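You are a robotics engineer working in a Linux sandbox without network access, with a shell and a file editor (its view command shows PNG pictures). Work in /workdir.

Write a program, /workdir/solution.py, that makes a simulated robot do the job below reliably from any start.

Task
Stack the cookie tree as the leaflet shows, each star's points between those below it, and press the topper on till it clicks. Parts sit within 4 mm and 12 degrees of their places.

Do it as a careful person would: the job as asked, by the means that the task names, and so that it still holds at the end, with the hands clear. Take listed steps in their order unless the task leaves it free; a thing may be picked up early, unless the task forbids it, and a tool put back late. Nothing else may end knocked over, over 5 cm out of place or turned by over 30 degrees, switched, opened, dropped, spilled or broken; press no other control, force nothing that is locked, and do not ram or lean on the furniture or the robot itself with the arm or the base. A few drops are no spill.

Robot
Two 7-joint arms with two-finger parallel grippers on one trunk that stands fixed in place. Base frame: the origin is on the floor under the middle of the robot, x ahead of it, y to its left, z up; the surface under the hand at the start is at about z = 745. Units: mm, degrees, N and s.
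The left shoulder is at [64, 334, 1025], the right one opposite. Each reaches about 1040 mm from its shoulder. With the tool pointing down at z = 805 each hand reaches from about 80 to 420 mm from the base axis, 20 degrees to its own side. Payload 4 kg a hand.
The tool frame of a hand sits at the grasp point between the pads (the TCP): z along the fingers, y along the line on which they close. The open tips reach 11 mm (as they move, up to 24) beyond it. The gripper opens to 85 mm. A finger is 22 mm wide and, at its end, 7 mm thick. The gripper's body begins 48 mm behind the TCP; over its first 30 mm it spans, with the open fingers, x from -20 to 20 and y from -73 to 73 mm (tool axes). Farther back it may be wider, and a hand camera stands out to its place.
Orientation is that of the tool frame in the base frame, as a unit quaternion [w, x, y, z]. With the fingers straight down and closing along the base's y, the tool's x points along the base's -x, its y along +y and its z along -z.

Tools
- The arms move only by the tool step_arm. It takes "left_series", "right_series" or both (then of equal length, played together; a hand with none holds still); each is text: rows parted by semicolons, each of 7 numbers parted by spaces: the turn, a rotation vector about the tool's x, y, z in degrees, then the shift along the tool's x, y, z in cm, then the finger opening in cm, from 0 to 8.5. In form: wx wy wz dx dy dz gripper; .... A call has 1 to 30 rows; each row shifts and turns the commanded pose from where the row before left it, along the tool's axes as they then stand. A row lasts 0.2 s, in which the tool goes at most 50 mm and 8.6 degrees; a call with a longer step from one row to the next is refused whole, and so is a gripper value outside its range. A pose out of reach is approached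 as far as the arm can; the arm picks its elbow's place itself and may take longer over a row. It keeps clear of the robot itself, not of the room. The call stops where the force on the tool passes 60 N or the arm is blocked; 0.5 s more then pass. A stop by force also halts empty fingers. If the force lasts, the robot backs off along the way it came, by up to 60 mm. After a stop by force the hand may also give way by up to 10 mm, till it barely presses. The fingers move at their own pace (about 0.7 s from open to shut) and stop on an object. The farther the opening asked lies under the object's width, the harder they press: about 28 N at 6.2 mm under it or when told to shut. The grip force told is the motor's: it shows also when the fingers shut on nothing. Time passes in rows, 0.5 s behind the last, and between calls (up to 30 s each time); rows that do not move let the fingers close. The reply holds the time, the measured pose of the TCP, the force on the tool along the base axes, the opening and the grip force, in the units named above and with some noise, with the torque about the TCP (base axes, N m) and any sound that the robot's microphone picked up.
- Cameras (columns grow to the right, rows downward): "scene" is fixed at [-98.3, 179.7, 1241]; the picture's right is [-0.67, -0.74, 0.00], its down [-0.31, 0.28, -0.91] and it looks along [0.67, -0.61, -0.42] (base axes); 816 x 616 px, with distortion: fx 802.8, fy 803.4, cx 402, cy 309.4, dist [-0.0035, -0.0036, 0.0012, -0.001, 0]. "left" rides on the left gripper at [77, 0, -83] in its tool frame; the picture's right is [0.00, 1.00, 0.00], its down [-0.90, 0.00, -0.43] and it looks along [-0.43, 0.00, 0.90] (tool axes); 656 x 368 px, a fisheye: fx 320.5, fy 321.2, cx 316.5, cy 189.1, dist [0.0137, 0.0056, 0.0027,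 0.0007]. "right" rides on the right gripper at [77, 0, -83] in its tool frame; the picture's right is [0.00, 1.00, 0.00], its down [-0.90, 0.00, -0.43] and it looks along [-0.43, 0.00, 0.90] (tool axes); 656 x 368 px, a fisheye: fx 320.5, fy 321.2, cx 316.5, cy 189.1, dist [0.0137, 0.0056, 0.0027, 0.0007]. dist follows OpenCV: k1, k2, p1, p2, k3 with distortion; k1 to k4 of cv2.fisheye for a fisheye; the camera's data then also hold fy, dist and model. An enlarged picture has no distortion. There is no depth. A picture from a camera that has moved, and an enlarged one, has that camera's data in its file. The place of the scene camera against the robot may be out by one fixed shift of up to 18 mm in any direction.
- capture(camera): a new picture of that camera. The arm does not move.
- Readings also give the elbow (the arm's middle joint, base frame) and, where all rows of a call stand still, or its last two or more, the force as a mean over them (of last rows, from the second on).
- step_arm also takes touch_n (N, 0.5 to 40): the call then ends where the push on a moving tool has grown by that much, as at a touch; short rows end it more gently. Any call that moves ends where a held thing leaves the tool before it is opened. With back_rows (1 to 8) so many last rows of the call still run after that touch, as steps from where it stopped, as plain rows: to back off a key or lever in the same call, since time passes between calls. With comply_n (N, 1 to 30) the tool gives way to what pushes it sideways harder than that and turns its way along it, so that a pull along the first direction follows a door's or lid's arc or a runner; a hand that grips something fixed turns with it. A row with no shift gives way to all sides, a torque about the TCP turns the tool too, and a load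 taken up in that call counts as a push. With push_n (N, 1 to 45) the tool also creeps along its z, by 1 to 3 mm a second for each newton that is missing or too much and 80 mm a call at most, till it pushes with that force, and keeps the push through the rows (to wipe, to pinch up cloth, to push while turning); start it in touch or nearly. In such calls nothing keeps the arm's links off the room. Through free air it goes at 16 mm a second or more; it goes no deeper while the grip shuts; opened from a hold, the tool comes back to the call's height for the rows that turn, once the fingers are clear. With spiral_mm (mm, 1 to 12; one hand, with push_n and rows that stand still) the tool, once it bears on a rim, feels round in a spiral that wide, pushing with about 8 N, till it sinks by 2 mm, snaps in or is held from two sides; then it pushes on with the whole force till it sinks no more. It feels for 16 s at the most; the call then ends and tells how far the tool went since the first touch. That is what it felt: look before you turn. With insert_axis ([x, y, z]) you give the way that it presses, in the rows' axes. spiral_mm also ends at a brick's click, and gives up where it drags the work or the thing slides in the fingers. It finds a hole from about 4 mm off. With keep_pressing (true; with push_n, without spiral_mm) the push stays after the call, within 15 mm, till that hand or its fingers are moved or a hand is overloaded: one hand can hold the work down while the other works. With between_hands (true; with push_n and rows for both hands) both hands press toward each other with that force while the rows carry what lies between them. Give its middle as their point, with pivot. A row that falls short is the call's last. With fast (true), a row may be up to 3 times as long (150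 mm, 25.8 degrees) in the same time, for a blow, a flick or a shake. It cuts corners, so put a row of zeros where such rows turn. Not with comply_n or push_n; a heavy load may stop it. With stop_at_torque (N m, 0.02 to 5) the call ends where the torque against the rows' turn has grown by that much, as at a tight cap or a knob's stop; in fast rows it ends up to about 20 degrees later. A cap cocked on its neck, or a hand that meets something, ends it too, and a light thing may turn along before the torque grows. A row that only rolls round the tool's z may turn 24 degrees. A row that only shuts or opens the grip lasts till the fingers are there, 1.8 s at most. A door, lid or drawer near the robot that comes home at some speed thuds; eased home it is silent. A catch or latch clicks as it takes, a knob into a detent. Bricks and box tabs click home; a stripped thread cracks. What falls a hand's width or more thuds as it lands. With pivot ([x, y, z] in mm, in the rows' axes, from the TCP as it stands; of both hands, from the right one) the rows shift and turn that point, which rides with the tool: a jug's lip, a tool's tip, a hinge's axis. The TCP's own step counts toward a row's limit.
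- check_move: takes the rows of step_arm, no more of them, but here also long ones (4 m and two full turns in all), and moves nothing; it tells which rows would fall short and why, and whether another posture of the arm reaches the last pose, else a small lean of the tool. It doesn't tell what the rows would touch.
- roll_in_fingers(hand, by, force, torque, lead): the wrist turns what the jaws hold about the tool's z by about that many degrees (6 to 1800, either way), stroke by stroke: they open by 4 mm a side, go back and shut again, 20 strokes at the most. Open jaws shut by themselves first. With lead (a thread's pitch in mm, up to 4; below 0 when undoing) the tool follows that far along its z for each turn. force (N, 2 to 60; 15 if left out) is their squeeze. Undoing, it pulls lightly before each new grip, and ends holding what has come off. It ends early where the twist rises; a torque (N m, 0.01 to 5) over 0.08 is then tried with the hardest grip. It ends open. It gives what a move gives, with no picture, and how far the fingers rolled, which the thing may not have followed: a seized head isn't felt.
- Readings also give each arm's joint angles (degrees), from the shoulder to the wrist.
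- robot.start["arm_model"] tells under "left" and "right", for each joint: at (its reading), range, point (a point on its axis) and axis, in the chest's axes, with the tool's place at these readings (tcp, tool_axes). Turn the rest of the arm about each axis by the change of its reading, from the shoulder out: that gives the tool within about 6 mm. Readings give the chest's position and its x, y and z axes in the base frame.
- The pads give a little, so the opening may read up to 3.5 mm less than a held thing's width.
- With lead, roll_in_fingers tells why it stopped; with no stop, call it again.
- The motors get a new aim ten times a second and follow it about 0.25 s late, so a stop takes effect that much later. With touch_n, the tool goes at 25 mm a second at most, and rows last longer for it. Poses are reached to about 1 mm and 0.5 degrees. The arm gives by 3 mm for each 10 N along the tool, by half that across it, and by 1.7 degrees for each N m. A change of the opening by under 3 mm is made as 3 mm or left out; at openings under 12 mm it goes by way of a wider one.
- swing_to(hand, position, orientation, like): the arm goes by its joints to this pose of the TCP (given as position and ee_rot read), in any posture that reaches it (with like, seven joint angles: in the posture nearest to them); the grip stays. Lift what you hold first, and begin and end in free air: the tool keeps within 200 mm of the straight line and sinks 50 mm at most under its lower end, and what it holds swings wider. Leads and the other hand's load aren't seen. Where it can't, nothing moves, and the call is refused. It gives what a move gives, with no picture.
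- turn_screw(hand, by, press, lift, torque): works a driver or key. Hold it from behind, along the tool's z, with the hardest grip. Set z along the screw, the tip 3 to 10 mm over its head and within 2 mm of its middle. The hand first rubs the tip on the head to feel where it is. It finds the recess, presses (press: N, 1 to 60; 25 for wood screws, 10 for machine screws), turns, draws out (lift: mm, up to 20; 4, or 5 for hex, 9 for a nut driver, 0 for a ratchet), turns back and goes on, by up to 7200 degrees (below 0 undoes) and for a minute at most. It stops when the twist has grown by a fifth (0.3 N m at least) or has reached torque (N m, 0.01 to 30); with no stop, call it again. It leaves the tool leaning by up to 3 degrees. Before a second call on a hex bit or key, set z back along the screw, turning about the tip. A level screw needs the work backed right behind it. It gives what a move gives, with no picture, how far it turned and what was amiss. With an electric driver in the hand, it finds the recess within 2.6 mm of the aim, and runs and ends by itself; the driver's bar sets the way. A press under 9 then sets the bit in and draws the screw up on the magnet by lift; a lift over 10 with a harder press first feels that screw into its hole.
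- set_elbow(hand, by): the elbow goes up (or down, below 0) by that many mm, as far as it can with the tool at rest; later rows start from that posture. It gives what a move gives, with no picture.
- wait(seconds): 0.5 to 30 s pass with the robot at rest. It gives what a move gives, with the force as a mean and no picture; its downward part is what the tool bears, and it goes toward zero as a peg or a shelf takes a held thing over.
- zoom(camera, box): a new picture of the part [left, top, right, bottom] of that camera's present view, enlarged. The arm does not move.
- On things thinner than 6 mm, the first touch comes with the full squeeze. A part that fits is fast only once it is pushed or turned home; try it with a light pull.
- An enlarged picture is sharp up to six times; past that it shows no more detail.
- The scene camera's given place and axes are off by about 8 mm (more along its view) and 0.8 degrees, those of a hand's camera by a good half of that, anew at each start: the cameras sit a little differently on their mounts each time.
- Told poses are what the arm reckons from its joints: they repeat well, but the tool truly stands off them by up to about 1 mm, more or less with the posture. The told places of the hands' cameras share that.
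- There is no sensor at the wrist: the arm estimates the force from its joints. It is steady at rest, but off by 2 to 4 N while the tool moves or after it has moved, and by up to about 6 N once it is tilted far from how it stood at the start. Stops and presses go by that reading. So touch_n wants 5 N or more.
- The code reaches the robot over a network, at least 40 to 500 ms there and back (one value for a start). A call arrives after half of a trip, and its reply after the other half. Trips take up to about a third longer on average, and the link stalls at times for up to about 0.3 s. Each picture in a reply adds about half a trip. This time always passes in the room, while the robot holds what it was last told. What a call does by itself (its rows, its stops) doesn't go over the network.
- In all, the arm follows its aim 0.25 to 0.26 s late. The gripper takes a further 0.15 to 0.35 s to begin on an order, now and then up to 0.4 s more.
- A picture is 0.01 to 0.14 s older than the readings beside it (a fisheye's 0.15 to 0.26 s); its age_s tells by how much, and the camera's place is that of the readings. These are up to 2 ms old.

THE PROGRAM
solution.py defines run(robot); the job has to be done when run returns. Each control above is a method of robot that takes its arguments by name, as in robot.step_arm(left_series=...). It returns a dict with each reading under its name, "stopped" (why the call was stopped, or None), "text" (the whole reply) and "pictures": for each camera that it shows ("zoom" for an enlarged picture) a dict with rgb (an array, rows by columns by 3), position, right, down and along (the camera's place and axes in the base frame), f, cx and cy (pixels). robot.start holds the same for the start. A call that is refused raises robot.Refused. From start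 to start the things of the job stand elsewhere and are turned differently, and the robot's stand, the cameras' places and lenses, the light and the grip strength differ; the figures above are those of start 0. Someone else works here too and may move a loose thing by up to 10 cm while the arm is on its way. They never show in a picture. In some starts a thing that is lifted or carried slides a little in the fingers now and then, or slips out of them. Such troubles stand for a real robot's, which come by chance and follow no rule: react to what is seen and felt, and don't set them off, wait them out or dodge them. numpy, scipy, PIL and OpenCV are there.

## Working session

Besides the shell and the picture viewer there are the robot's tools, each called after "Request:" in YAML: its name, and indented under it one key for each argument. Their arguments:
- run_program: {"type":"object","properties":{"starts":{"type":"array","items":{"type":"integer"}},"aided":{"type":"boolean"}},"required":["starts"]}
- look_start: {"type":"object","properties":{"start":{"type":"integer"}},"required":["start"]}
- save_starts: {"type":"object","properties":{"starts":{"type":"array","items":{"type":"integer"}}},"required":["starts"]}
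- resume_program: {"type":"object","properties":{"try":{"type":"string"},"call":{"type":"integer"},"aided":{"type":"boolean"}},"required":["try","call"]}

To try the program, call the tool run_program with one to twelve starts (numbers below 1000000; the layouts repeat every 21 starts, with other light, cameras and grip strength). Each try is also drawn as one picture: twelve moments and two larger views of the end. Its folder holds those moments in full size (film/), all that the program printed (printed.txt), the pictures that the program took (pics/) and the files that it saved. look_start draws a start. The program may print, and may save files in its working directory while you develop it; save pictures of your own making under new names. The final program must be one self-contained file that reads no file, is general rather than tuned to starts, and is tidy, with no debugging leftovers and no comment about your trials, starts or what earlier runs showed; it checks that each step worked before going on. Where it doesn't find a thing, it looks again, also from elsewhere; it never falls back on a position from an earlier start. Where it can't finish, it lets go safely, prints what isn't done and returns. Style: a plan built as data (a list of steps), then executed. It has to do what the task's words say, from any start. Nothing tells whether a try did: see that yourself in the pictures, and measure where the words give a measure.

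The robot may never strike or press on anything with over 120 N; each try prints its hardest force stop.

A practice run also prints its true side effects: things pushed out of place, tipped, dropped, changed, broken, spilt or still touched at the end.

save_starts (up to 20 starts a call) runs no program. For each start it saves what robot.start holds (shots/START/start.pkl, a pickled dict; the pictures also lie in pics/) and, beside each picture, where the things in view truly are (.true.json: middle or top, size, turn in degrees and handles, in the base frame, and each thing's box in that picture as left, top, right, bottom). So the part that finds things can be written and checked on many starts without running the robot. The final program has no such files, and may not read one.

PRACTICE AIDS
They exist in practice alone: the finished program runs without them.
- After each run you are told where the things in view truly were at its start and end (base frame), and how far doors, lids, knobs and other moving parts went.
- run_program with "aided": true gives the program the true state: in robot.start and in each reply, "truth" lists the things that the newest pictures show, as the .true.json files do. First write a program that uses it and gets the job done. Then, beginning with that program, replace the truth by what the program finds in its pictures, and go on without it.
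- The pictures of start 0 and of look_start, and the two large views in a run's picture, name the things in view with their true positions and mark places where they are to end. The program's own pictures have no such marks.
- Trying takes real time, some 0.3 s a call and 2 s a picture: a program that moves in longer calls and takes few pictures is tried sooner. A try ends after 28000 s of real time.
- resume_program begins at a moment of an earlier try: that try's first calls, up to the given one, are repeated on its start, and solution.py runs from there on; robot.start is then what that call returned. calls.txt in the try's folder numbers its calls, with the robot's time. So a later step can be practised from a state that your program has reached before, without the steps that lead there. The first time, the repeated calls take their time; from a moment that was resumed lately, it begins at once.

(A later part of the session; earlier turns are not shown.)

Request:
run_program:
  starts: [43,80,47,52]
  aided: true

```text
start 43: the program ran to its end; ended at 966 s after 586 calls; force stops 0; side effects: none; picture: runs/023_start43/film.png
truly, at the start (base frame, mm): marble cookie stand middle [506.0, -446.0, 832.0], turned -177.0 degrees; giant star cookie middle [572.0, -190.0, 766.0], turned -90.0 degrees; ring mint middle [647.0, -392.0, 751.0], turned 50.0 degrees; large star cookie middle [525.0, -727.0, 766.0], turned -66.0 degrees; ring mint middle [663.0, -336.0, 758.0], turned -2.0 degrees; broad star cookie middle [694.0, -245.0, 766.0], turned -64.0 degrees; ring mint middle [488.0, -13.0, 751.0], turned 111.0 degrees; medium star cookie middle [635.0, -650.0, 766.0], turned -40.0 degrees; ring mint middle [541.0, -619.0, 761.0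], turned -126.0 degrees; small star cookie middle [687.0, -130.0, 766.0], turned -38.0 degrees; ring mint middle [712.0, -376.0, 751.0], turned 131.0 degrees; tiny star cookie middle [649.0, -764.0, 766.0], turned -14.0 degrees; ring mint middle [720.0, -463.0, 751.0], turned 69.0 degrees; gold sugar topper middle [495.0, -864.0, 781.0], turned 50.0 degrees; dark cooling board middle [578.0, -712.0, 753.0], turned -79.0 degrees
truly, at the end (base frame, mm): marble cookie stand middle [507.0, -447.0, 832.0], turned -177.0 degrees; giant star cookie middle [507.0, -447.0, 772.0], turned -150.0 degrees; ring mint middle [507.0, -447.0, 807.0], turned 51.0 degrees; large star cookie middle [507.0, -446.0, 795.0], turned 0.0 degrees; ring mint middle [507.0, -446.0, 898.0], turned 129.0 degrees; broad star cookie middle [507.0, -446.0, 818.0], turned -90.0 degrees; ring mint middle [507.0, -447.0, 852.0], turned 51.0 degrees; medium star cookie middle [507.0, -447.0, 841.0], turned 60.0 degrees; ring mint middle [507.0, -447.0, 829.0], turned -126.0 degrees; small star cookie middle [507.0, -446.0, 864.0], turned -29.0 degrees; ring mint middle [507.0, -447.0, 875.0], turned 98.0 degrees; tiny star cookie middle [506.0, -446.0, 887.0], turned 60.0 degrees; ring mint middle [508.0, -446.0, 784.0], turned 115.0 degrees; gold sugar topper middle [495.0, -864.0, 781.0], turned 50.0 degrees; pale cooling board middle [627.0, -195.0, 753.0], turned -90.0 degrees
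put on part 13, the topper: no topper was found that the hand can take
put on part 13, the topper: no topper was found that the hand can take
put on part 13, the topper: no topper was found that the hand can take
put on part 13, the topper: no topper was found that the hand can take
put on part 13, the topper: no topper was found that the hand can take
put on part 13, the topper: no topper was found that the hand can take

start 80: the program ran to its end; ended at 894 s after 529 calls; force stops 0; side effects: none; picture: runs/023_start80/film.png
truly, at the start (base frame, mm): marble cookie stand middle [408.0, -392.0, 832.0], turned -178.0 degrees; giant star cookie middle [530.0, -139.0, 766.0], turned -98.0 degrees; ring mint middle [590.0, -444.0, 751.0], turned -7.0 degrees; large star cookie middle [569.0, -658.0, 766.0], turned -77.0 degrees; ring mint middle [598.0, 1.0, 757.0], turned -178.0 degrees; broad star cookie middle [644.0, -210.0, 766.0], turned -72.0 degrees; ring mint middle [768.0, -142.0, 751.0], turned -138.0 degrees; medium star cookie middle [691.0, -604.0, 766.0], turned -51.0 degrees; ring mint middle [638.0, -373.0, 751.0], turned -54.0 degrees; small star cookie middle [653.0, -95.0, 766.0], turned -46.0 degrees; ring mint middle [727.0, -343.0, 751.0], turned -35.0 degrees; tiny star cookie middle [683.0, -719.0, 766.0], turned -25.0 degrees; ring mint middle [794.0, -737.0, 751.0], turned 124.0 degrees; gold sugar topper middle [528.0, -768.0, 781.0], turned -90.0 degrees; pale cooling board middle [584.0, -151.0, 753.0], turned -98.0 degrees; dark cooling board middle [624.0, -654.0, 753.0], turned -90.0 degrees
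truly, at the end (base frame, mm): marble cookie stand middle [408.0, -392.0, 832.0], turned -178.0 degrees; giant star cookie middle [409.0, -392.0, 772.0], turned -149.0 degrees; ring mint middle [409.0, -392.0, 829.0], turned 18.0 degrees; large star cookie middle [408.0, -392.0, 795.0], turned 2.0 degrees; ring mint middle [408.0, -393.0, 898.0], turned 122.0 degrees; broad star cookie middle [408.0, -392.0, 818.0], turned -88.0 degrees; ring mint middle [407.0, -393.0, 852.0], turned -53.0 degrees; medium star cookie middle [408.0, -392.0, 841.0], turned 2.0 degrees; ring mint middle [409.0, -393.0, 807.0], turned -63.0 degrees; small star cookie middle [408.0, -392.0, 864.0], turned -27.0 degrees; tiny star cookie middle [408.0, -392.0, 887.0], turned 62.0 degrees; ring mint middle [408.0, -392.0, 875.0], turned -132.0 degrees; gold sugar topper middle [408.0, -392.0, 932.0], turned -149.0 degrees; dark cooling board middle [624.0, -654.0, 753.0], turned -90.0 degrees
put on part 12, the mint: the mint cannot go on the dowel as it is held
The cookie tree is done.

start 47: the program ran to its end; ended at 741 s after 486 calls; force stops 0; side effects: none; picture: runs/023_start47/film.png
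truly, at the start (base frame, mm): marble cookie stand middle [623.0, -434.0, 832.0], turned -91.0 degrees; giant star cookie middle [532.0, -173.0, 766.0], turned -101.0 degrees; ring mint middle [375.0, -451.0, 751.0], turned 179.0 degrees; large star cookie middle [558.0, -686.0, 766.0], turned -77.0 degrees; ring mint middle [515.0, -490.0, 751.0], turned -6.0 degrees; broad star cookie middle [641.0, -250.0, 766.0], turned -75.0 degrees; ring mint middle [509.0, -29.0, 758.0], turned -17.0 degrees; medium star cookie middle [680.0, -631.0, 766.0], turned -51.0 degrees; ring mint middle [555.0, -565.0, 761.0], turned -149.0 degrees; small star cookie middle [656.0, -135.0, 766.0], turned -49.0 degrees; ring mint middle [754.0, -861.0, 751.0], turned -118.0 degrees; tiny star cookie middle [673.0, -746.0, 766.0], turned -25.0 degrees; ring mint middle [442.0, -831.0, 751.0], turned -110.0 degrees; gold sugar topper middle [518.0, -796.0, 781.0], turned -90.0 degrees; dark cooling board middle [613.0, -681.0, 753.0], turned -90.0 degrees; pale cooling board middle [585.0, -188.0, 753.0], turned -101.0 degrees
truly, at the end (base frame, mm): marble cookie stand middle [623.0, -434.0, 832.0], turned -91.0 degrees; giant star cookie middle [622.0, -434.0, 772.0], turned -150.0 degrees; ring mint middle [623.0, -433.0, 852.0], turned 164.0 degrees; large star cookie middle [623.0, -433.0, 795.0], turned -59.0 degrees; ring mint middle [623.0, -433.0, 829.0], turned -39.0 degrees; broad star cookie middle [623.0, -433.0, 818.0], turned 30.0 degrees; ring mint middle [624.0, -433.0, 875.0], turned -86.0 degrees; medium star cookie middle [622.0, -434.0, 841.0], turned -60.0 degrees; ring mint middle [624.0, -434.0, 807.0], turned -140.0 degrees; small star cookie middle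 [623.0, -433.0, 864.0], turned -32.0 degrees; ring mint middle [624.0, -434.0, 898.0], turned -40.0 degrees; tiny star cookie middle [623.0, -433.0, 887.0], turned 58.0 degrees; ring mint middle [623.0, -434.0, 784.0], turned -84.0 degrees; gold sugar topper middle [623.0, -434.0, 932.0], turned -149.0 degrees; dark cooling board middle [613.0, -681.0, 753.0], turned -90.0 degrees; pale cooling board middle [585.0, -188.0, 753.0], turned -101.0 degrees
The cookie tree is done.

start 52: the program ran to its end; ended at 1117 s after 646 calls; force stops 0; side effects: none; picture: runs/023_start52/film.png
truly, at the start (base frame, mm): marble cookie stand middle [540.0, -427.0, 832.0], turned -82.0 degrees; giant star cookie middle [499.0, -138.0, 766.0], turned -92.0 degrees; ring mint middle [860.0, -125.0, 751.0], turned -55.0 degrees; large star cookie middle [572.0, -680.0, 766.0], turned -77.0 degrees; ring mint middle [405.0, -352.0, 751.0], turned 118.0 degrees; broad star cookie middle [618.0, -198.0, 766.0], turned -66.0 degrees; ring mint middle [682.0, -387.0, 751.0], turned -122.0 degrees; medium star cookie middle [694.0, -625.0, 766.0], turned -51.0 degrees; ring mint middle [373.0, -693.0, 751.0], turned 115.0 degrees; small star cookie middle [616.0, -82.0, 766.0], turned -40.0 degrees; ring mint middle [855.0, -654.0, 751.0], turned -58.0 degrees; tiny star cookie middle [687.0, -740.0, 766.0], turned -25.0 degrees; ring mint middle [519.0, -883.0, 751.0], turned 152.0 degrees; gold sugar topper middle [532.0, -790.0, 781.0], turned -90.0 degrees; pale cooling board middle [554.0, -145.0, 753.0], turned -92.0 degrees; dark cooling board middle [627.0, -675.0, 753.0], turned -90.0 degrees
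truly, at the end (base frame, mm): marble cookie stand middle [541.0, -427.0, 832.0], turned -82.0 degrees; giant star cookie middle [541.0, -426.0, 772.0], turned -149.0 degrees; ring mint middle [541.0, -426.0, 875.0], turned 98.0 degrees; large star cookie middle [541.0, -427.0, 795.0], turned 0.0 degrees; ring mint middle [541.0, -426.0, 852.0], turned 84.0 degrees; broad star cookie middle [541.0, -427.0, 818.0], turned -90.0 degrees; ring mint middle [540.0, -426.0, 807.0], turned -123.0 degrees; medium star cookie middle [540.0, -427.0, 841.0], turned -60.0 degrees; ring mint middle [541.0, -427.0, 829.0], turned 97.0 degrees; small star cookie middle [541.0, -427.0, 864.0], turned -31.0 degrees; ring mint middle [541.0, -427.0, 898.0], turned -18.0 degrees; tiny star cookie middle [541.0, -427.0, 887.0], turned 0.0 degrees; ring mint middle [541.0, -426.0, 784.0], turned -109.0 degrees; gold sugar topper middle [541.0, -427.0, 932.0], turned -149.0 degrees; dark cooling board middle [627.0, -675.0, 753.0], turned -90.0 degrees; pale cooling board middle [554.0, -145.0, 753.0], turned -92.0 degrees
put on part 10, the mint: stopped in row 4 (right hand): the held thing left the tool; the commanded pose is now the measured one
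put on part 10, the mint: no mint was found that the hand can take
put on part 10, the mint: the mint is not on its seat
put on part 12, the mint: the arm fell short
put on part 12, the mint: no mint was found that the hand can take
put on part 12, the mint: no mint was found that the hand can take
The cookie tree is done.
```

```bash
cd /workdir; cat /tmp/watch.txt | cut -c1-200 | awk 'NR%4==1'; pkill -f "sleep 120"; cat dev/log.sh; awk '/part 13/{f=1} f' runs/023_start43/log.txt | grep -v "   \. " | cut -c1-260 | head -30; grep -n "topper" runs/023_start43/log.txt | head -5
```

```text
18:13 runs/023_start52:[ 18.9 c10] runs/023_start80:[ 19.2 c10] runs/023_start43:[ 20.8 c12] runs/023_start47:[ 20.6 c12]
18:21 runs/023_start52:[ 231.6 c120] runs/023_start43:[ 240.3 c123] runs/023_start80:[ 231.8 c121] runs/023_start47:[ 239.7 c133]
18:29 runs/023_start47:[ 404.8 c244] runs/023_start52:[ 393.4 c224] runs/023_start43:[ 414.8 c231] runs/023_start80:[ 393.8 c226]
18:37 runs/023_start52:[ 542.3 c328] runs/023_start43:[ 571.2 c335] runs/023_start47:[ 565.8 c363] runs/023_start80:[ 554.6 c323]
18:45 runs/023_start47:[ 727.7 c478] runs/023_start52:[ 717.6 c418] runs/023_start43:[ 720.4 c433] runs/023_start80:[ 706.2 c424]
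18:53 runs/023_start52:[ 906.0 c516] runs/023_start80:[ 881.2 c521] runs/023_start43:[ 893.1 c543] runs/023_start47:[ 740.5 c486]
19:01 runs/023_start52:[1117.2 c646] runs/023_start43:[ 965.4 c586] runs/023_start80:[ 894.2 c529] runs/023_start47:[ 740.5 c486]
#!/bin/sh
# usage: log.sh rundir pattern
grep -v '   \. ' $1/log.txt | grep -E "${2:-.}" | sed -E 's/  +/ /g; s/\[ /[/g; s/ \]/]/g' | cut -c1-${3:-200}
[ 823.5 c502] ===== put on part 13, the topper (real 2298)
[ 823.5 c502] grasps topper 0 []
[ 823.5 c502] TROUBLE no topper was found that the hand can take pic 203 last fit (0.82, '[ 507.5 -445.2  898. ] y60.8 l0.1')
[ 846.4 c516] stand 0.28 [ 506.2 -451.   919. ] y0.0 l0.0
[ 846.4 c516] leaflet 0.70 [ 775.2 -420.3  747.2] y0.4 l28.8
[ 846.4 c516] boards [(0.6, '[ 578.5 -714.4  749.8] y-259.0 l0.0'), (0.55, '[ 628.9 -197.6  749.8] y90.0 l0.0')]
[ 846.4 c516] grasps topper 0 []
[ 846.4 c516] TROUBLE no topper was found that the hand can take pic 209 last fit (0.55, '[ 628.9 -197.6  749.8] y90.0 l0.0')
[ 869.8 c530] stand 0.32 [ 507.7 -450.4  919. ] y0.0 l0.0
[ 869.8 c530] leaflet 0.84 [ 775.5 -420.5  747.2] y0.3 l28.6
[ 869.8 c530] boards [(0.63, '[ 578.5 -714.4  749.8] y-259.1 l0.0'), (0.48, '[ 628.  -197.7  749.9] y89.8 l0.0')]
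[ 869.8 c530] grasps topper 0 []
[ 869.8 c530] TROUBLE no topper was found that the hand can take pic 215 last fit (0.48, '[ 628.  -197.7  749.9] y89.8 l0.0')
[ 893.1 c544] stand 0.38 [ 508.4 -449.9  919. ] y0.0 l0.0
[ 893.1 c544] leaflet 0.67 [ 775.5 -420.3  747. ] y0.4 l28.9
[ 893.1 c544] boards [(0.64, '[ 578.9 -714.7  749.8] y-259.1 l0.0'), (0.52, '[ 629.4 -198.   749.8] y89.9 l0.0')]
[ 893.1 c544] grasps topper 0 []
[ 893.1 c544] TROUBLE no topper was found that the hand can take pic 221 last fit (0.52, '[ 629.4 -198.   749.8] y89.9 l0.0')
[ 916.4 c558] stand 0.31 [ 505.6 -450.9  919. ] y0.0 l0.0
[ 916.4 c558] leaflet 0.71 [ 774.7 -420.5  747.1] y0.3 l28.9
[ 916.4 c558] boards [(0.6, '[ 578.8 -714.5  749.8] y-259.0 l0.0'), (0.54, '[ 628.9 -198.2  749.9] y89.9 l0.0')]
[ 916.4 c558] grasps topper 0 []
[ 916.4 c558] TROUBLE no topper was found that the hand can take pic 227 last fit (0.54, '[ 628.9 -198.2  749.9] y89.9 l0.0')
[ 941.2 c572] stand 0.36 [ 503.5 -449.9  919. ] y0.0 l0.0
[ 941.2 c572] leaflet 0.64 [ 775.3 -420.1  747.1] y0.3 l28.8
[ 941.2 c572] boards [(0.58, '[ 578.2 -714.9  749.8] y-259.1 l0.0'), (0.53, '[ 628.9 -197.7  749.9] y89.9 l0.0')]
[ 941.2 c572] grasps topper 0 []
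[ 941.2 c572] TROUBLE no topper was found that the hand can take pic 233 last fit (0.53, '[ 628.9 -197.7  749.9] y89.9 l0.0')
[ 965.4 c586] stand 0.35 [ 503.1 -451.2  919. ] y0.0 l0.0
[ 965.4 c586] leaflet 0.68 [ 775.1 -420.2  747.1] y0.3 l28.9
80:[ 118.6 c60] inspect [ 497.7 -865.9  754.8] ('topper', '[ 493.8 -867.   752.4] y50.7 l0.0') | gold suga [495.0, -864.0, 781.0] y50.0 t0
546:[ 823.5 c502] ===== put on part 13, the topper (real 2298)
547:[ 823.5 c502] grasps topper 0 []
548:[ 823.5 c502] TROUBLE no topper was found that the hand can take pic 203 last fit (0.82, '[ 507.5 -445.2  898. ] y60.8 l0.1')
560:[ 846.4 c516] grasps topper 0 []
```

```bash
cd /workdir; awk '/part 10/{f=1} f' runs/023_start52/log.txt | grep -v "   \. " | cut -c1-230 | head -120
```

```text
[ 599.5 c368] ===== put on part 10, the mint (real 1689)
[ 599.5 c368] grasps mint 9 ('[ 861.3 -125.7  751. ] y-18.7 l0.0', 'hand', '[ 850.  -121.9  770.1] y-18.7 l130.0', 'cost', 1.5)
[ 617.8 c373] follow_up [150] 0.90 [ 860.9 -125.2  751.6] y-19.2 l0.0 moved [-0.4  0.5  0.6] | ring mint [860.0, -125.0, 751.0] y-55.0 t0
[ 623.4 c376] follow_up [150, 151] 0.91 [ 861.  -125.   751.7] y-20.2 l0.0 moved [0.1 0.2 0. ] | ring mint [860.0, -125.0, 751.0] y-55.0 t0
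[ 627.1 c379] gauge 152 0.91 [0. 0. 0.] [ 0.2  0.4 -0.1] vs plan [ 0.8 -0.1  0.2]
[ 629.0 c381] hold 153 [0.89] local [ 0.5  0.1 -0.4] CHANGE [-0.   0.1  0.6] [ 0.1  2.3 -0.1] tip [ 321.1  301.1 -148.5] y-20.1 l2.4 | ring mint [860.0, -124.0, 771.0] y-54.0 t0
[ 637.6 c384] TROUBLE stopped in row 4 (right hand): the held thing left the tool; the commanded pose is now the measured one pic 153 last fit (0.89, '[ 861.5 -125.1  770.7] y-20.1 l2.4')
[ 647.4 c392]   locate Mint [154, 155] [0.19, 0.4, 0.21, 0.3, 0.17] [ 554.6 -418.   868.7] y-42.7 l64.7
[ 647.4 c392] inspect [ 540.4 -426.2  869.2] None None
[ 674.6 c405] stand 0.41 [ 536.6 -427.1  919. ] y0.0 l0.0
[ 674.6 c405] leaflet 0.83 [ 783.3 -399.6  747.2] y0.5 l29.2
[ 674.6 c405] boards [(0.6, '[ 626.6 -676.4  749.7] y-269.9 l0.0'), (0.48, '[ 555.3 -146.8  749.9] y88.3 l0.0')]
[ 685.0 c409]   locate Icing [162, 163] [0.05, 0.02, 0.02, 0.03] [419.4 -24.9 753.2] y-1.8 l4.0
[ 685.0 c409]   locate Cookie [162, 163] [0.13, 0.3, 0.41, 0.33, 0.25, 0.2, 0.18, 0.21] [428.  -37.4 762.8] y-1.6 l88.6
[ 685.0 c409]   locate Icing [162, 163] [0.01, 0.12, 0.05, 0.06, 0.09, 0.02, 0.06] [420.8 -19.6 770.5] y-1.6 l101.2
[ 685.0 c409] inspect [399.2 -21.  745. ] None None
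[ 699.8 c413]   locate Icing [164, 165] [0.01, 0.07, 0.07, 0.07] [ 457.3 -286.2  743.6] y27.1 l2.7
[ 699.8 c413]   locate Cookie [164, 165] [0.17, 0.48, 0.49, 0.46, 0.28, 0.44, 0.29, 0.26] [ 455.7 -278.4  743.7] y-79.7 l74.2
[ 699.8 c413]   locate Icing [164, 165] [0.03, 0.15, 0.09, 0.04, 0.04, 0.04, 0.04] [ 454.  -284.6  761.4] y84.5 l100.7
[ 699.8 c413] inspect [ 455.  -314.7  745. ] None None
[ 714.0 c417]   locate Mint [166, 167] [0.21, 0.39, 0.18, 0.31, 0.36] [ 694.8 -754.8  767.8] y-50.9 l49.5
[ 714.0 c417] inspect [ 716.  -753.   754.7] None None
[ 719.8 c421]   locate Mint [168, 169] [0.29, 0.39, 0.31, 0.28, 0.34] [ 694.2 -751.8  769.8] y-51.8 l52.1
[ 719.8 c421] inspect [ 698.  -765.   754.7] None None
[ 729.3 c426]   locate Mint [170, 171] [0.24, 0.37, 0.45, 0.39, 0.41] [ 389.2 -169.5  746.2] y54.9 l86.1
[ 729.3 c426] inspect [ 377. -174.  745.] None None
[ 738.1 c430]   locate Mint [172, 173] [0.15, 0.29, 0.26, 0.2, 0.23] [ 574.1 -815.7  743.7] y-146.5 l66.1
[ 738.1 c430] inspect [ 581.  -807.   754.7] None None
[ 744.1 c434]   locate Icing [174, 175] [0.17, 0.95, 0.94, 0.95] [ 686.7 -740.3  760.4] y34.9 l0.7
[ 744.1 c434] inspect [ 710.  -759.   754.7] ('tiny star', '[ 686.7 -739.8  760.9] y35.1 l0.0') | tiny star [687.0, -740.0, 766.0] y-25.0 t0
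[ 744.1 c434] grasps mint 0 []
[ 744.1 c434] TROUBLE no mint was found that the hand can take pic 175 last fit (0.94, '[ 686.7 -739.8  760.9] y35.1 l0.0')
[ 752.2 c440]   locate Mint [176, 177] [0.17, 0.33, 0.28, 0.43, 0.25] [ 530.4 -414.1  878.9] y-143.0 l69.6
[ 752.2 c440] inspect [ 540.4 -426.2  869.2] None None
[ 778.6 c453] stand 0.40 [ 536.  -428.7  919. ] y0.0 l0.0
[ 778.6 c453] leaflet 0.83 [ 783.4 -399.5  747.2] y0.4 l28.9
[ 778.6 c453] boards [(0.6, '[ 626.2 -676.4  749.7] y-270.0 l0.0'), (0.48, '[ 554.7 -147.6  749.8] y88.2 l0.0')]
[ 788.1 c457]   locate Mint [184, 185] [0.26, 0.38, 0.23, 0.33, 0.22] [ 737.3 -760.4  764. ] y0.1 l44.4
[ 788.1 c457] inspect [ 701.  -765.   754.7] None None
[ 798.1 c462]   locate Mint [186, 187] [0.31, 0.91, 0.46, 0.51, 0.91] [ 375.  -170.1  757.3] y27.6 l89.7
[ 798.1 c462] inspect [ 377. -174.  745.] ('mint', '[ 375.  -170.1  757.3] y27.6 l89.7') | ring mint [375.0, -169.0, 757.0] y117.0 t90
[ 807.0 c466]   locate Icing [188, 189] [0.13, 0.94, 0.93, 0.93] [ 686.6 -739.7  761.9] y35.2 l0.2
[ 807.0 c466] inspect [ 707.  -759.   754.7] ('tiny star', '[ 686.8 -739.7  761.6] y35.1 l0.0') | tiny star [687.0, -740.0, 766.0] y-25.0 t0
[ 807.0 c466] grasps mint 29 ('[ 375.  -170.1  757.5] y27.6 l89.7', 'hand', '[ 388.2 -160.4  772.9] y27.6 l150.9', 'cost', 3.0)
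[ 826.9 c471] follow_up [190] 0.97 [ 375.1 -169.8  757.3] y27.3 l90.3 moved [ 0.1  0.3 -0.2] | ring mint [375.0, -169.0, 757.0] y117.0 t90
[ 832.4 c474] follow_up [190, 191] 0.97 [ 375.2 -169.5  757. ] y27.3 l90.4 moved [ 0.   0.3 -0.3] | ring mint [375.0, -169.0, 757.0] y117.0 t90
[ 836.3 c477] gauge 192 0.97 [0. 0. 0.] [-0.7  0.3 -0.1] vs plan [-1.6  0.1  1.3]
[ 838.2 c479] hold 193 [0.98] local [-0.1  0.1  0.1] tip [-166.1  256.8 -143.4] y26.2 l91.0 | ring mint [374.0, -169.0, 776.0] y116.0 t90
[ 860.1 c486]   locate Dowel [194, 195] [0.96, 0.96, 0.96, 0.96, 0.96] [ 541.3 -425.7  919.9] y-0.5 l0.0
[ 860.1 c486] dowel [ 541.3 -425.7  919.9] was [ 540.4 -426.2  919.2] hand [ 525.1 -434.7 1000.5] y29.8 l117.6 | marble co [540.0, -427.0, 832.0] y-82.0 t0
[ 860.1 c487] hold 196 [0.98] local [-0.   0.1 -0. ] tip [ 16.3 -31.   66.6] y29.5 l0.2 | ring mint [557.0, -457.0, 985.0] y98.0 t1
[ 864.1 c489]   home_in [-0.2  0.3  0.3]
[ 864.1 c490] hold 197 [0.96] local [-0.   0.1 -0. ] tip [ 1.   0.5 16.4] y29.5 l0.2 | ring mint [541.0, -426.0, 935.0] y98.0 t1
[ 865.7 c491]   home_in [-0.4  0.6 -0.7]
[ 867.4 c493] hold 198 [0.85] local [ 0.   0.1 -0. ] tip [ 0.4 -0.1 -6.5] y29.2 l0.2 | ring mint [541.0, -426.0, 912.0] y98.0 t0
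[ 870.7 c495] hold 199 [0.72] local [0.3 0.1 0.2] tip [  0.7   0.3 -41.7] y29.2 l0.2 | ring mint [541.0, -426.0, 876.0] y98.0 t0
[ 874.2 c498] TROUBLE the mint is not on its seat pic 200 last fit (0.64, '[ 553.7 -419.9  875.8] y29.2 l2.1')
[ 883.8 c504]   locate Mint [201, 202] [0.88, 0.81, 0.8, 0.62, 0.77] [ 541.3 -425.6  875.3] y0.1 l0.7
[ 883.8 c504] inspect [ 542.3 -425.1  869.5] ('mint', '[ 541.3 -425.5  875.1] y0.1 l0.0') | ring mint [541.0, -426.0, 875.0] y98.0 t0
[ 883.8 c504] ===== put on part 11, the tiny star (real 2409)
[ 883.8 c504] grasps tiny star 4 ('[ 686.8 -739.7  761.6] y-24.9 l0.0', 'hand', '[ 661.8 -742.   788.8] y5.1 l160.0', 'cost', 0)
[ 894.8 c508] follow_up [203] 0.95 [ 687.1 -740.   761.3] y-24.9 l0.0 moved [ 0.2 -0.3 -0.3] | tiny star [687.0, -740.0, 766.0] y-25.0 t0
[ 900.3 c511] follow_up [203, 204] 0.95 [ 687.  -739.6  761.1] y-24.9 l0.0 moved [-0.1  0.4 -0.2] | tiny star [687.0, -740.0, 766.0] y-25.0 t0
[ 904.1 c514] gauge 205 0.92 [ 0.8  0.9 -0.3] [-0.   0.1 -0.1] vs plan [-0.2  0.3  0.3]
[ 906.0 c516] hold 206 [0.85] local [ 0.  -0.  -0.1] tip [ 145.1 -314.  -138.4] y-24.5 l0.2 | tiny star [687.0, -740.0, 786.0] y-25.0 t0
[ 913.9 c521]   locate Dowel [207, 208] [0.96, 0.96, 0.96, 0.96, 0.96] [ 541.2 -425.9  918.5] y-0.1 l0.0
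[ 913.9 c521] dowel [ 541.2 -425.9  918.5] was [ 542.3 -425.1  919.5] hand [ 520.2 -437.7 1006.8] y28.9 l160.0 | marble co [541.0, -427.0, 832.0] y-82.0 t0
[ 913.9 c522] hold 209 [0.76] local [ 0.1 -0.  -0.2] tip [-15.7  30.9  61.6] y-0.7 l0.1 | tiny star [525.0, -396.0, 986.0] y-1.0 t0
[ 918.1 c524]   home_in [ 0.1  0.5 -0. ]
[ 918.1 c525] hold 210 [0.77] local [-0.1 -0.1 -0.1] tip [0.1 0.5 9.8] y-0.7 l0.1 | tiny star [541.0, -426.0, 934.0] y-1.0 t0
[ 919.7 c526]   home_in [-0.3 -0.2  0.5]
[ 921.7 c528] hold 211 [0.78] local [ 0.  -0.1 -0.1] tip [  0.3  -0.1 -13. ] y-0.2 l0.4 | tiny star [541.0, -427.0, 911.0] y0.0 t0
[ 924.3 c530] hold 212 [0.72] local [-0.  -0.1  0. ] tip [  0.3   0.1 -37.4] y-0.2 l0.3 | tiny star [541.0, -427.0, 887.0] y0.0 t0
[ 927.7 c533] SEATED tiny star 213 0.84 [-0.1 -0.3  0.3] dyaw 0.4 | tiny star [541.0, -427.0, 887.0] y0.0 t0
[ 927.7 c533] ===== put on part 12, the mint (real 2511)
[ 927.7 c533] grasps mint 2 ('[ 855.3 -653.6  751.4] y20.3 l2.0', 'hand', '[ 844.8 -658.1  770.7] y20.3 l131.3', 'cost', 1.5)
[ 932.5 c535] TROUBLE the arm fell short pic 213 last fit (0.84, '[ 540.8 -426.3  881.1] y-0.2 l0.0')
[ 941.3 c541]   locate Mint [214, 215] [0.32, 0.34, 0.26, 0.3, 0.29] [ 519.3 -441.9  937.9] y-209.2 l87.0
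[ 941.3 c541] inspect [ 541.  -426.   891.5] None None
[ 962.3 c553] stand 0.45 [ 536.8 -429.3  919. ] y0.0 l0.0
[ 962.3 c553] leaflet 0.80 [ 782.8 -399.5  747.2] y0.5 l29.3
[ 962.3 c553] boards [(0.56, '[ 626.6 -676.2  749.8] y-269.9 l0.0'), (0.5, '[ 551.7 -145.   750. ] y-2.1 l0.0')]
[ 972.3 c557]   locate Mint [222, 223] [0.76, 0.61, 0.47, 0.44, 0.43] [ 855.2 -653.8  751.5] y0.3 l2.1
[ 972.3 c557] inspect [ 851. -654.  745.] ('mint', '[ 855.4 -653.7  751.5] y0.4 l0.0') | ring mint [855.0, -654.0, 751.0] y-58.0 t0
[ 972.3 c557] grasps mint 0 []
[ 972.3 c557] TROUBLE no mint was found that the hand can take pic 223 last fit (0.72, '[ 855.4 -653.7  751.5] y0.4 l0.0')
[ 997.5 c571] stand 0.40 [ 538.8 -430.9  919. ] y0.0 l0.0
[ 997.5 c571] leaflet 0.77 [ 783.3 -399.1  747.1] y0.7 l29.5
[ 997.5 c571] boards [(0.63, '[ 625.  -676.1  749.8] y-269.9 l0.0'), (0.5, '[ 553.9 -147.   749.9] y87.8 l0.0')]
[ 997.5 c571] grasps mint 0 []
[ 997.5 c571] TROUBLE no mint was found that the hand can take pic 229 last fit (0.5, '[ 553.9 -147.   749.9] y87.8 l0.0')
[1021.7 c585] stand 0.41 [ 537.2 -428.9  919. ] y0.0 l0.0
[1021.7 c585] leaflet 0.89 [ 783.6 -399.4  747.3] y0.5 l28.6
[1021.7 c585] boards [(0.66, '[ 626.8 -676.3  749.7] y-269.9 l0.0'), (0.46, '[ 554.9 -147.3  749.9] y88.6 l0.0')]
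[1021.7 c585] grasps mint 1 ('[ 855.4 -653.7  751.5] y20.4 l0.0', 'hand', '[ 845.8 -657.3  772.6] y20.4 l130.0', 'cost', 3.5)
[1036.7 c589] follow_up [236] 0.84 [ 855.4 -653.6  751.3] y20.5 l0.0 moved [ 0.1  0.2 -0.2] | ring mint [855.0, -654.0, 751.0] y-58.0 t0
[1042.6 c592] follow_up [236, 237] 0.88 [ 855.5 -653.1  751.5] y21.1 l0.0 moved [0.1 0.4 0.2] | ring mint [855.0, -654.0, 751.0] y-58.0 t0
[1046.3 c595] gauge 238 0.93 [0. 0. 0.] [ 0.2 -0.2  0.2] vs plan [0.4 0.1 0.1]
[1048.2 c597] hold 239 [0.94] local [ 0. -0. -0.] tip [ 314.6 -227.2 -147.4] y21.4 l0.4 | ring mint [855.0, -654.0, 771.0] y-57.0 t0
[1056.4 c602]   locate Dowel [240, 241] [0.94, 0.94, 0.94, 0.94, 0.94] [ 541.2 -425.8  919.7] y0.3 l0.0
[1056.4 c602] dowel [ 541.2 -425.8  919.7] was [ 541.  -426.   918.7] hand [ 536.  -434.8 1006.2] y59.6 l129.7 | marble co [541.0, -427.0, 832.0] y-82.0 t0
[1056.4 c603] hold 242 [0.85] local [ 0.3 -0.  -0.4] CHANGE [ 0.1 -0.   0.5] [-0.   2.6  0.1] tip [-29.2  18.1  66. ] y59.5 l2.9 | ring mint [512.0, -409.0, 985.0] y-19.0 t0
[1060.5 c605]   home_in [0.4 0.7 0.5]
[1060.5 c606] hold 243 [0.84] local [ 0.1  0.  -0.1] tip [ 1.   1.2 17. ] y59.8 l0.0 | ring mint [542.0, -426.0, 936.0] y-19.0 t3
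[1062.2 c607]   home_in [-0.3 -0.3 -0.1]
[1063.9 c609] hold 244 [0.81] local [ 0.2 -0.  -0.1] tip [ 0.6  0.5 -7.3] y59.9 l0.1 | ring mint [541.0, -427.0, 912.0] y-19.0 t3
[1066.0 c611] hold 245 [0.86] local [ 0.2 -0.  -0.1] tip [  0.3   0.4 -20.1] y59.9 l0.0 | ring mint [541.0, -427.0, 899.0] y-19.0 t3
[1069.3 c614] SEATED mint 246 0.68 [1.  2.  0.4] dyaw 0.0 | ring mint [541.0, -427.0, 898.0] y-18.0 t0
[1069.3 c614] ===== put on part 13, the topper (real 2783)
[1069.3 c614] grasps topper 3 ('[ 532.  -789.9  754.8] y-270.0 l0.0', 'hand', '[ 532.  -789.9  802.8] y-270.0 l180.0', 'cost', 0)
[1077.6 c618] follow_up [247] 0.92 [ 532.1 -788.8  753.6] y-269.8 l0.0 moved [ 0.1  1.1 -1.2] | gold suga [532.0, -790.0, 781.0] y-90.0 t0
[1083.2 c621] follow_up [247, 248] 0.89 [ 531.5 -788.9  754.1] y-269.8 l0.0 moved [-0.6 -0.1  0.4] | gold suga [532.0, -790.0, 781.0] y-90.0 t0
[1086.2 c624] gauge 249 0.95 [0. 0. 0.] [ 0.  -0.  -0.1] vs plan [-0.6  0.2  0.3]
[1088.1 c626] hold 250 [0.96] local [ 0.  -0.  -0.1] tip [  -9.7 -363.5 -145.3] y89.5 l0.3 | gold suga [532.0, -790.0, 801.0] y-90.0 t1
[1096.2 c631]   locate Dowel [251, 252] [0.88, 0.87, 0.88, 0.72, 0.58] [ 540.5 -426.2  918.2] y-0.4 l0.0
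[1096.2 c631] dowel [ 540.5 -426.2  918.2] was [ 541.5 -425.4  919.4] hand [ 541.2 -425.8 1027.7] y31.3 l179.8 | marble co [541.0, -427.0, 832.0] y-82.0 t0
[1096.2 c632] hold 253 [0.92] local [ 0.2 -0.1 -0.2] tip [-16.8  30.1  60.7] y30.7 l0.1 | gold suga [523.0, -397.0, 1006.0] y-149.0 t0
[1100.0 c634]   home_in [ 0.3 -0.5  0. ]
[1100.0 c635] hold 254 [0.92] local [ 0.2 -0.1 -0.4] tip [-0.1 -0.4 10.5] y30.7 l0.1 | gold suga [540.0, -428.0, 956.0] y-149.0 t0
[1101.6 c636]   home_in [0.  0.4 0.1]
```

```bash
cd /workdir; grep -n -A12 "c533\] =====" runs/023_start52/log.txt | cut -c1-230; grep -A26 "c368\] =====" runs/023_start52/log.txt | grep "   \. "| cut -c1-200;  grep -A14 "c585\] grasps" runs/023_start52/log.txt | cut -c1-200; tail -22 runs/023_start52/log.txt | cut -c1-200; ls dev
```

```text
576:[ 927.7 c533] ===== put on part 12, the mint (real 2511)
577-[ 927.7 c533] grasps mint 2 ('[ 855.3 -653.6  751.4] y20.3 l2.0', 'hand', '[ 844.8 -658.1  770.7] y20.3 l131.3', 'cost', 1.5)
578-[ 932.5 c535]    . step_arm 14  [848.7, -682.6, 961.9] F [-0.1, 1.1, -0.6] op 39.7 0.0 q [-37, 78, 14, 2, -55, 75, -121]  
579-[ 932.5 c535] TROUBLE the arm fell short pic 213 last fit (0.84, '[ 540.8 -426.3  881.1] y-0.2 l0.0')
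580-[ 933.9 c536]    . step_arm 2  [847.7, -680.8, 980.2] F [-0.8, 0.5, 0.4] op 39.7 0.1 q [-37, 76, 17, 2, -58, 76, -122]  
581-[ 935.7 c537]    . step_arm 1  [847.7, -681.0, 980.1] F [-0.7, 0.7, 0.5] op 85.3 0.0 q [-37, 76, 17, 2, -58, 76, -122]  
582-[ 939.3 c538]    . step_arm 13  [557.3, -459.8, 992.5] F [0.0, -0.8, 0.2] op 85.3 0.1 q [4, 32, 32, 76, -17, 76, -117]  
583-[ 941.3 c540]    . step_arm 5  [518.4, -403.0, 991.7] F [0.5, -0.2, 1.3] op 85.3 0.0 q [12, 25, 32, 87, -14, 71, -123]  
584-[ 941.3 c541]   locate Mint [214, 215] [0.32, 0.34, 0.26, 0.3, 0.29] [ 519.3 -441.9  937.9] y-209.2 l87.0
585-[ 941.3 c541] inspect [ 541.  -426.   891.5] None None
586-[ 946.2 c542]    . step_arm 7  [391.7, -438.2, 1021.3] F [-0.4, 0.1, 1.0] op 85.3 0.1 q [18, 8, 42, 104, -6, 70, -150]  
587-[ 949.8 c544]    . step_arm 12  [391.9, -777.2, 1020.3] F [0.4, 0.2, 0.7] op 85.3 0.0 q [-33, 40, 44, 62, -26, 88, -109]  
588-[ 952.8 c546]    . step_arm 9  [602.4, -747.4, 1040.5] F [-1.0, 0.1, 0.2] op 85.3 0.1 q [-31, 47, 37, 44, -41, 84, -125]  
[ 607.1 c370]    . step_arm 30  [519.9, -285.4, 962.9] F [0.5, 0.0, 1.5] op 40.0 0.1 q [-11, 27, -24, 90, 12, 66, 52]  
[ 612.4 c371]    . step_arm 22  [859.2, -93.2, 963.7] F [0.0, 1.3, -0.1] op 40.0 0.1 q [21, 59, -20, 49, 69, 54, 100]  
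[ 617.8 c372]    . step_arm 7 {'touch_n': 8} [859.0, -93.1, 850.0] F [0.7, 0.4, 1.3] op 40.0 0.1 q [22, 66, -15, 55, 77, 46, 86]  
[ 619.5 c374]    . step_arm 3  [849.8, -121.5, 851.5] F [0.8, 0.5, 1.1] op 40.0 0.1 q [21, 63, -14, 61, 79, 43, 82]  
[ 623.4 c375]    . step_arm 9 {'touch_n': 6} [849.7, -121.7, 776.6] F [-0.1, -0.1, 0.9] op 40.0 0.0 q [23, 69, -9, 61, 83, 40, 73]  
[ 625.1 c377]    . step_arm 3 {'touch_n': 6} [849.7, -120.2, 771.3] F [1.7, 1.8, 1.7] op 40.0 0.0 q [23, 70, -10, 59, 82, 41, 74]  
[ 627.1 c378]    . step_arm 1  [849.8, -120.4, 771.4] F [1.8, 1.8, 1.8] op 24.8 35.1 q [23, 70, -10, 59, 82, 41, 74]  
[ 629.0 c380]    . step_arm 4  [849.8, -120.7, 790.8] F [1.3, 0.4, 0.1] op 24.8 35.3 q [22, 69, -12, 59, 82, 43, 76]  
[ 636.3 c383]    . step_arm 30  [521.2, -235.7, 977.8] F [-0.5, 0.9, 0.7] op 24.8 34.5 q [-12, 30, -37, 86, 19, 71, 90]  
[ 637.6 c384]    . step_arm 30  [521.4, -247.0, 979.2] F [0.3, 0.7, 0.8] op 15.7 0.1 q [-11, 29, -32, 86, 16, 70, 76] thud STOP stopped in row 4 (right hand): the held thing left the tool; the command
[ 638.7 c385]    . step_arm 1  [521.4, -247.2, 979.2] F [0.4, 0.7, 1.0] op 40.0 0.1 q [-11, 29, -32, 86, 16, 70, 76]  
[ 640.4 c386]    . step_arm 5  [521.6, -247.0, 1016.3] F [0.5, 0.1, 1.2] op 40.0 0.1 q [-11, 27, -33, 82, 15, 76, 77]  
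[ 641.3 c387]    . step_arm 1  [521.6, -247.1, 1016.1] F [0.5, 0.2, 1.3] op 40.0 0.0 q [-11, 27, -33, 82, 15, 76, 77]  
[ 643.0 c388]    . step_arm 1  [521.6, -247.1, 1016.1] F [0.5, 0.2, 1.2] op 85.3 0.1 q [-11, 27, -33, 82, 15, 76, 77]  
[ 645.3 c389]    . step_arm 8  [570.7, -412.9, 968.1] F [0.7, 1.4, 1.2] op 85.3 0.0 q [-27, 35, -30, 77, 18, 73, 100]  
[ 647.4 c391]    . step_arm 5  [503.3, -429.5, 968.2] F [0.1, -0.4, 1.0] op 85.3 0.0 q [-34, 27, -32, 90, 15, 67, 103]  
[ 656.4 c393]    . step_arm 30  [384.1, -430.8, 1010.2] F [1.6, 0.8, -0.1] op 85.3 0.0 q [-10, 7, 8, 106, -1, 67, -101]  
[ 658.6 c394]    . step_arm 8  [353.7, -431.3, 1020.7] F [-0.5, 0.2, 1.2] op 85.3 0.1 q [-8, 2, 12, 109, 0, 68, -155]  
[1021.7 c585] grasps mint 1 ('[ 855.4 -653.7  751.5] y20.4 l0.0', 'hand', '[ 845.8 -657.3  772.6] y20.4 l130.0', 'cost', 3.5)
[1031.4 c587]    . step_arm 21  [856.7, -685.4, 962.4] F [-0.8, 1.2, 0.0] op 40.5 0.1 q [-36, 76, 34, 6, -78, 73, -117]  
[1036.7 c588]    . step_arm 7 {'touch_n': 8} [856.0, -685.8, 851.9] F [-0.1, 0.8, 1.3] op 40.5 0.1 q [-33, 79, 29, 23, -79, 64, -100]  
[1036.7 c589] follow_up [236] 0.84 [ 855.4 -653.6  751.3] y20.5 l0.0 moved [ 0.1  0.2 -0.2] | ring mint [855.0, -654.0, 751.0] y-58.0 t0
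[1038.7 c590]    . step_arm 3  [845.5, -656.8, 851.8] F [0.5, 0.6, -0.4] op 40.5 0.0 q [-28, 73, 30, 38, -83, 62, -91]  
[1042.6 c591]    . step_arm 9 {'touch_n': 6} [845.9, -657.2, 778.5] F [-0.1, 1.0, -0.4] op 40.5 0.1 q [-29, 79, 27, 37, -85, 59, -86]  
[1042.6 c592] follow_up [236, 237] 0.88 [ 855.5 -653.1  751.5] y21.1 l0.0 moved [0.1 0.4 0.2] | ring mint [855.0, -654.0, 751.0] y-58.0 t0
[1044.3 c593]    . step_arm 3 {'touch_n': 6} [845.7, -657.0, 772.9] F [0.1, 1.6, 0.0] op 40.5 0.2 q [-29, 80, 27, 37, -85, 58, -86]  
[1046.3 c594]    . step_arm 1  [845.7, -657.2, 772.9] F [-0.4, 0.4, 0.6] op 24.8 35.1 q [-29, 80, 27, 36, -85, 59, -86]  
[1046.3 c595] gauge 238 0.93 [0. 0. 0.] [ 0.2 -0.2  0.2] vs plan [0.4 0.1 0.1]
[1048.2 c596]    . step_arm 4  [845.5, -657.1, 792.6] F [0.6, 0.2, 0.3] op 24.8 35.0 q [-29, 78, 27, 37, -84, 60, -87]  
[1048.2 c597] hold 239 [0.94] local [ 0. -0. -0.] tip [ 314.6 -227.2 -147.4] y21.4 l0.4 | ring mint [855.0, -654.0, 771.0] y-57.0 t0
[1054.0 c599]    . step_arm 23  [567.1, -451.5, 1007.4] F [-0.9, 1.4, -0.5] op 24.8 35.0 q [-23, 36, 28, 88, -63, 89, -52]  
[1056.4 c601]    . step_arm 6  [506.5, -416.5, 1007.0] F [0.2, 1.3, 0.3] op 24.8 34.7 q [-21, 29, 30, 102, -60, 85, -46]  
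[1056.4 c602]   locate Dowel [240, 241] [0.94, 0.94, 0.94, 0.94, 0.94] [ 541.2 -425.8  919.7] y0.3 l0.0
[1093.9 c628]    . step_arm 23  [559.4, -455.6, 1028.4] F [0.1, 0.0, 0.3] op 10.0 24.7 q [16, 38, 60, 72, -32, 88, -110]  
[1096.2 c630]    . step_arm 6  [523.2, -396.5, 1027.8] F [0.0, 0.2, -0.1] op 10.0 24.7 q [29, 32, 63, 82, -28, 83, -115]  
[1096.2 c631]   locate Dowel [251, 252] [0.88, 0.87, 0.88, 0.72, 0.58] [ 540.5 -426.2  918.2] y-0.4 l0.0
[1096.2 c631] dowel [ 540.5 -426.2  918.2] was [ 541.5 -425.4  919.4] hand [ 541.2 -425.8 1027.7] y31.3 l179.8 | marble co [541.0, -427.0, 832.0] y-82.0 t0
[1096.2 c632] hold 253 [0.92] local [ 0.2 -0.1 -0.2] tip [-16.8  30.1  60.7] y30.7 l0.1 | gold suga [523.0, -397.0, 1006.0] y-149.0 t0
[1098.7 c633]    . step_arm 4  [540.4, -427.2, 984.3] F [0.3, -0.8, 0.9] op 10.0 24.7 q [23, 36, 60, 83, -31, 78, -110]  
[1100.0 c634]    . step_arm 3  [540.3, -427.1, 977.0] F [1.1, 0.1, 1.4] op 10.0 24.5 q [23, 37, 60, 84, -32, 77, -110]  
[1100.0 c634]   home_in [ 0.3 -0.5  0. ]
[1100.0 c635] hold 254 [0.92] local [ 0.2 -0.1 -0.4] tip [-0.1 -0.4 10.5] y30.7 l0.1 | gold suga [540.0, -428.0, 956.0] y-149.0 t0
[1101.6 c636]    . step_arm 3  [539.8, -426.5, 969.8] F [0.8, -0.6, 0.1] op 10.0 24.6 q [23, 37, 59, 85, -32, 76, -109]  
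[1101.6 c636]   home_in [0.  0.4 0.1]
[1104.4 c637]    . step_arm 11 {'touch_n': 6} [540.5, -426.5, 954.8] F [1.2, 0.6, 1.2] op 10.0 25.2 q [23, 38, 59, 87, -33, 74, -109]  STOP stopped in row 10 (right hand): the force on the tool change
[1104.4 c638] hold 255 [0.93] local [ 0.2 -0.1 -0.4] tip [  0.3   0.2 -11.9] y30.2 l0.2 | ring mint [541.0, -427.0, 898.0] y-18.0 t0
[1106.6 c639]    . step_arm 6 {'push_n': 24} [540.9, -426.3, 953.7] F [-0.9, 0.8, 24.1] op 10.0 24.4 q [22, 38, 58, 87, -33, 74, -109] snap 
[1108.5 c640]    . step_arm 6 {'push_n': 5} [541.0, -426.2, 953.7] F [1.3, 0.0, 4.4] op 10.0 24.7 q [22, 38, 58, 87, -33, 74, -109]  
[1110.3 c641]    . step_arm 1  [540.9, -426.2, 953.7] F [0.3, -1.3, 0.7] op 25.7 0.1 q [22, 38, 58, 87, -33, 74, -109]  
[1112.0 c642]    . step_arm 5  [539.8, -426.4, 987.9] F [-0.2, -0.7, 0.8] op 25.7 0.1 q [23, 36, 60, 83, -31, 79, -111]  
[1112.0 c643] SEATED topper 256 0.90 [1.4 0.5 0.6] dyaw 0.5 | ring mint [541.0, -427.0, 898.0] y-18.0 t0
[1112.0 c643] ===== clear the hands (real 2888)
[1113.2 c644]    . step_arm 1  [539.9, -426.6, 987.9] F [-0.3, -0.4, 1.1] op 25.7 0.1 q [23, 36, 60, 83, -31, 79, -111]  
[1114.9 c645]    . step_arm 1  [539.9, -426.6, 988.0] F [-0.3, -0.6, 1.0] op 85.3 0.1 q [23, 36, 60, 83, -31, 79, -111]  
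[1117.2 c646]    . step_arm 8  [369.3, -450.6, 1019.4] F [-0.6, 0.1, 0.6] op 85.3 0.0 q [47, 15, 84, 108, -16, 72, -133]  
base.py
cal.pkl
e1.py
e10.py
e2.py
e3.py
e4.py
e5.py
e6.py
e7.py
e8.py
e9.py
exp_drop.py
exp_settle.py
exp_slip.py
hooks.py
lib.py
lib2.py
log.sh
meas.py
sheet.py
sub.py
surveys.pkl
t1.py
t10.py
t11.py
t12.py
t13.py
t14.py
t15.py
t16.py
t17.py
t18.py
t19.py
t2.py
t20.py
t21.py
t22.py
t23.py
t24.py
t25.py
t26.py
t27.py
t28.py
t29.py
t3.py
t30.py
t31.py
t32.py
t33.py
t34.py
t35.py
t36.py
t37.py
t4.py
t40.py
t41.py
t42.py
t43.py
t5.py
t5b.py
t6.py
t7.py
t8.py
t9.py
x1.py
```

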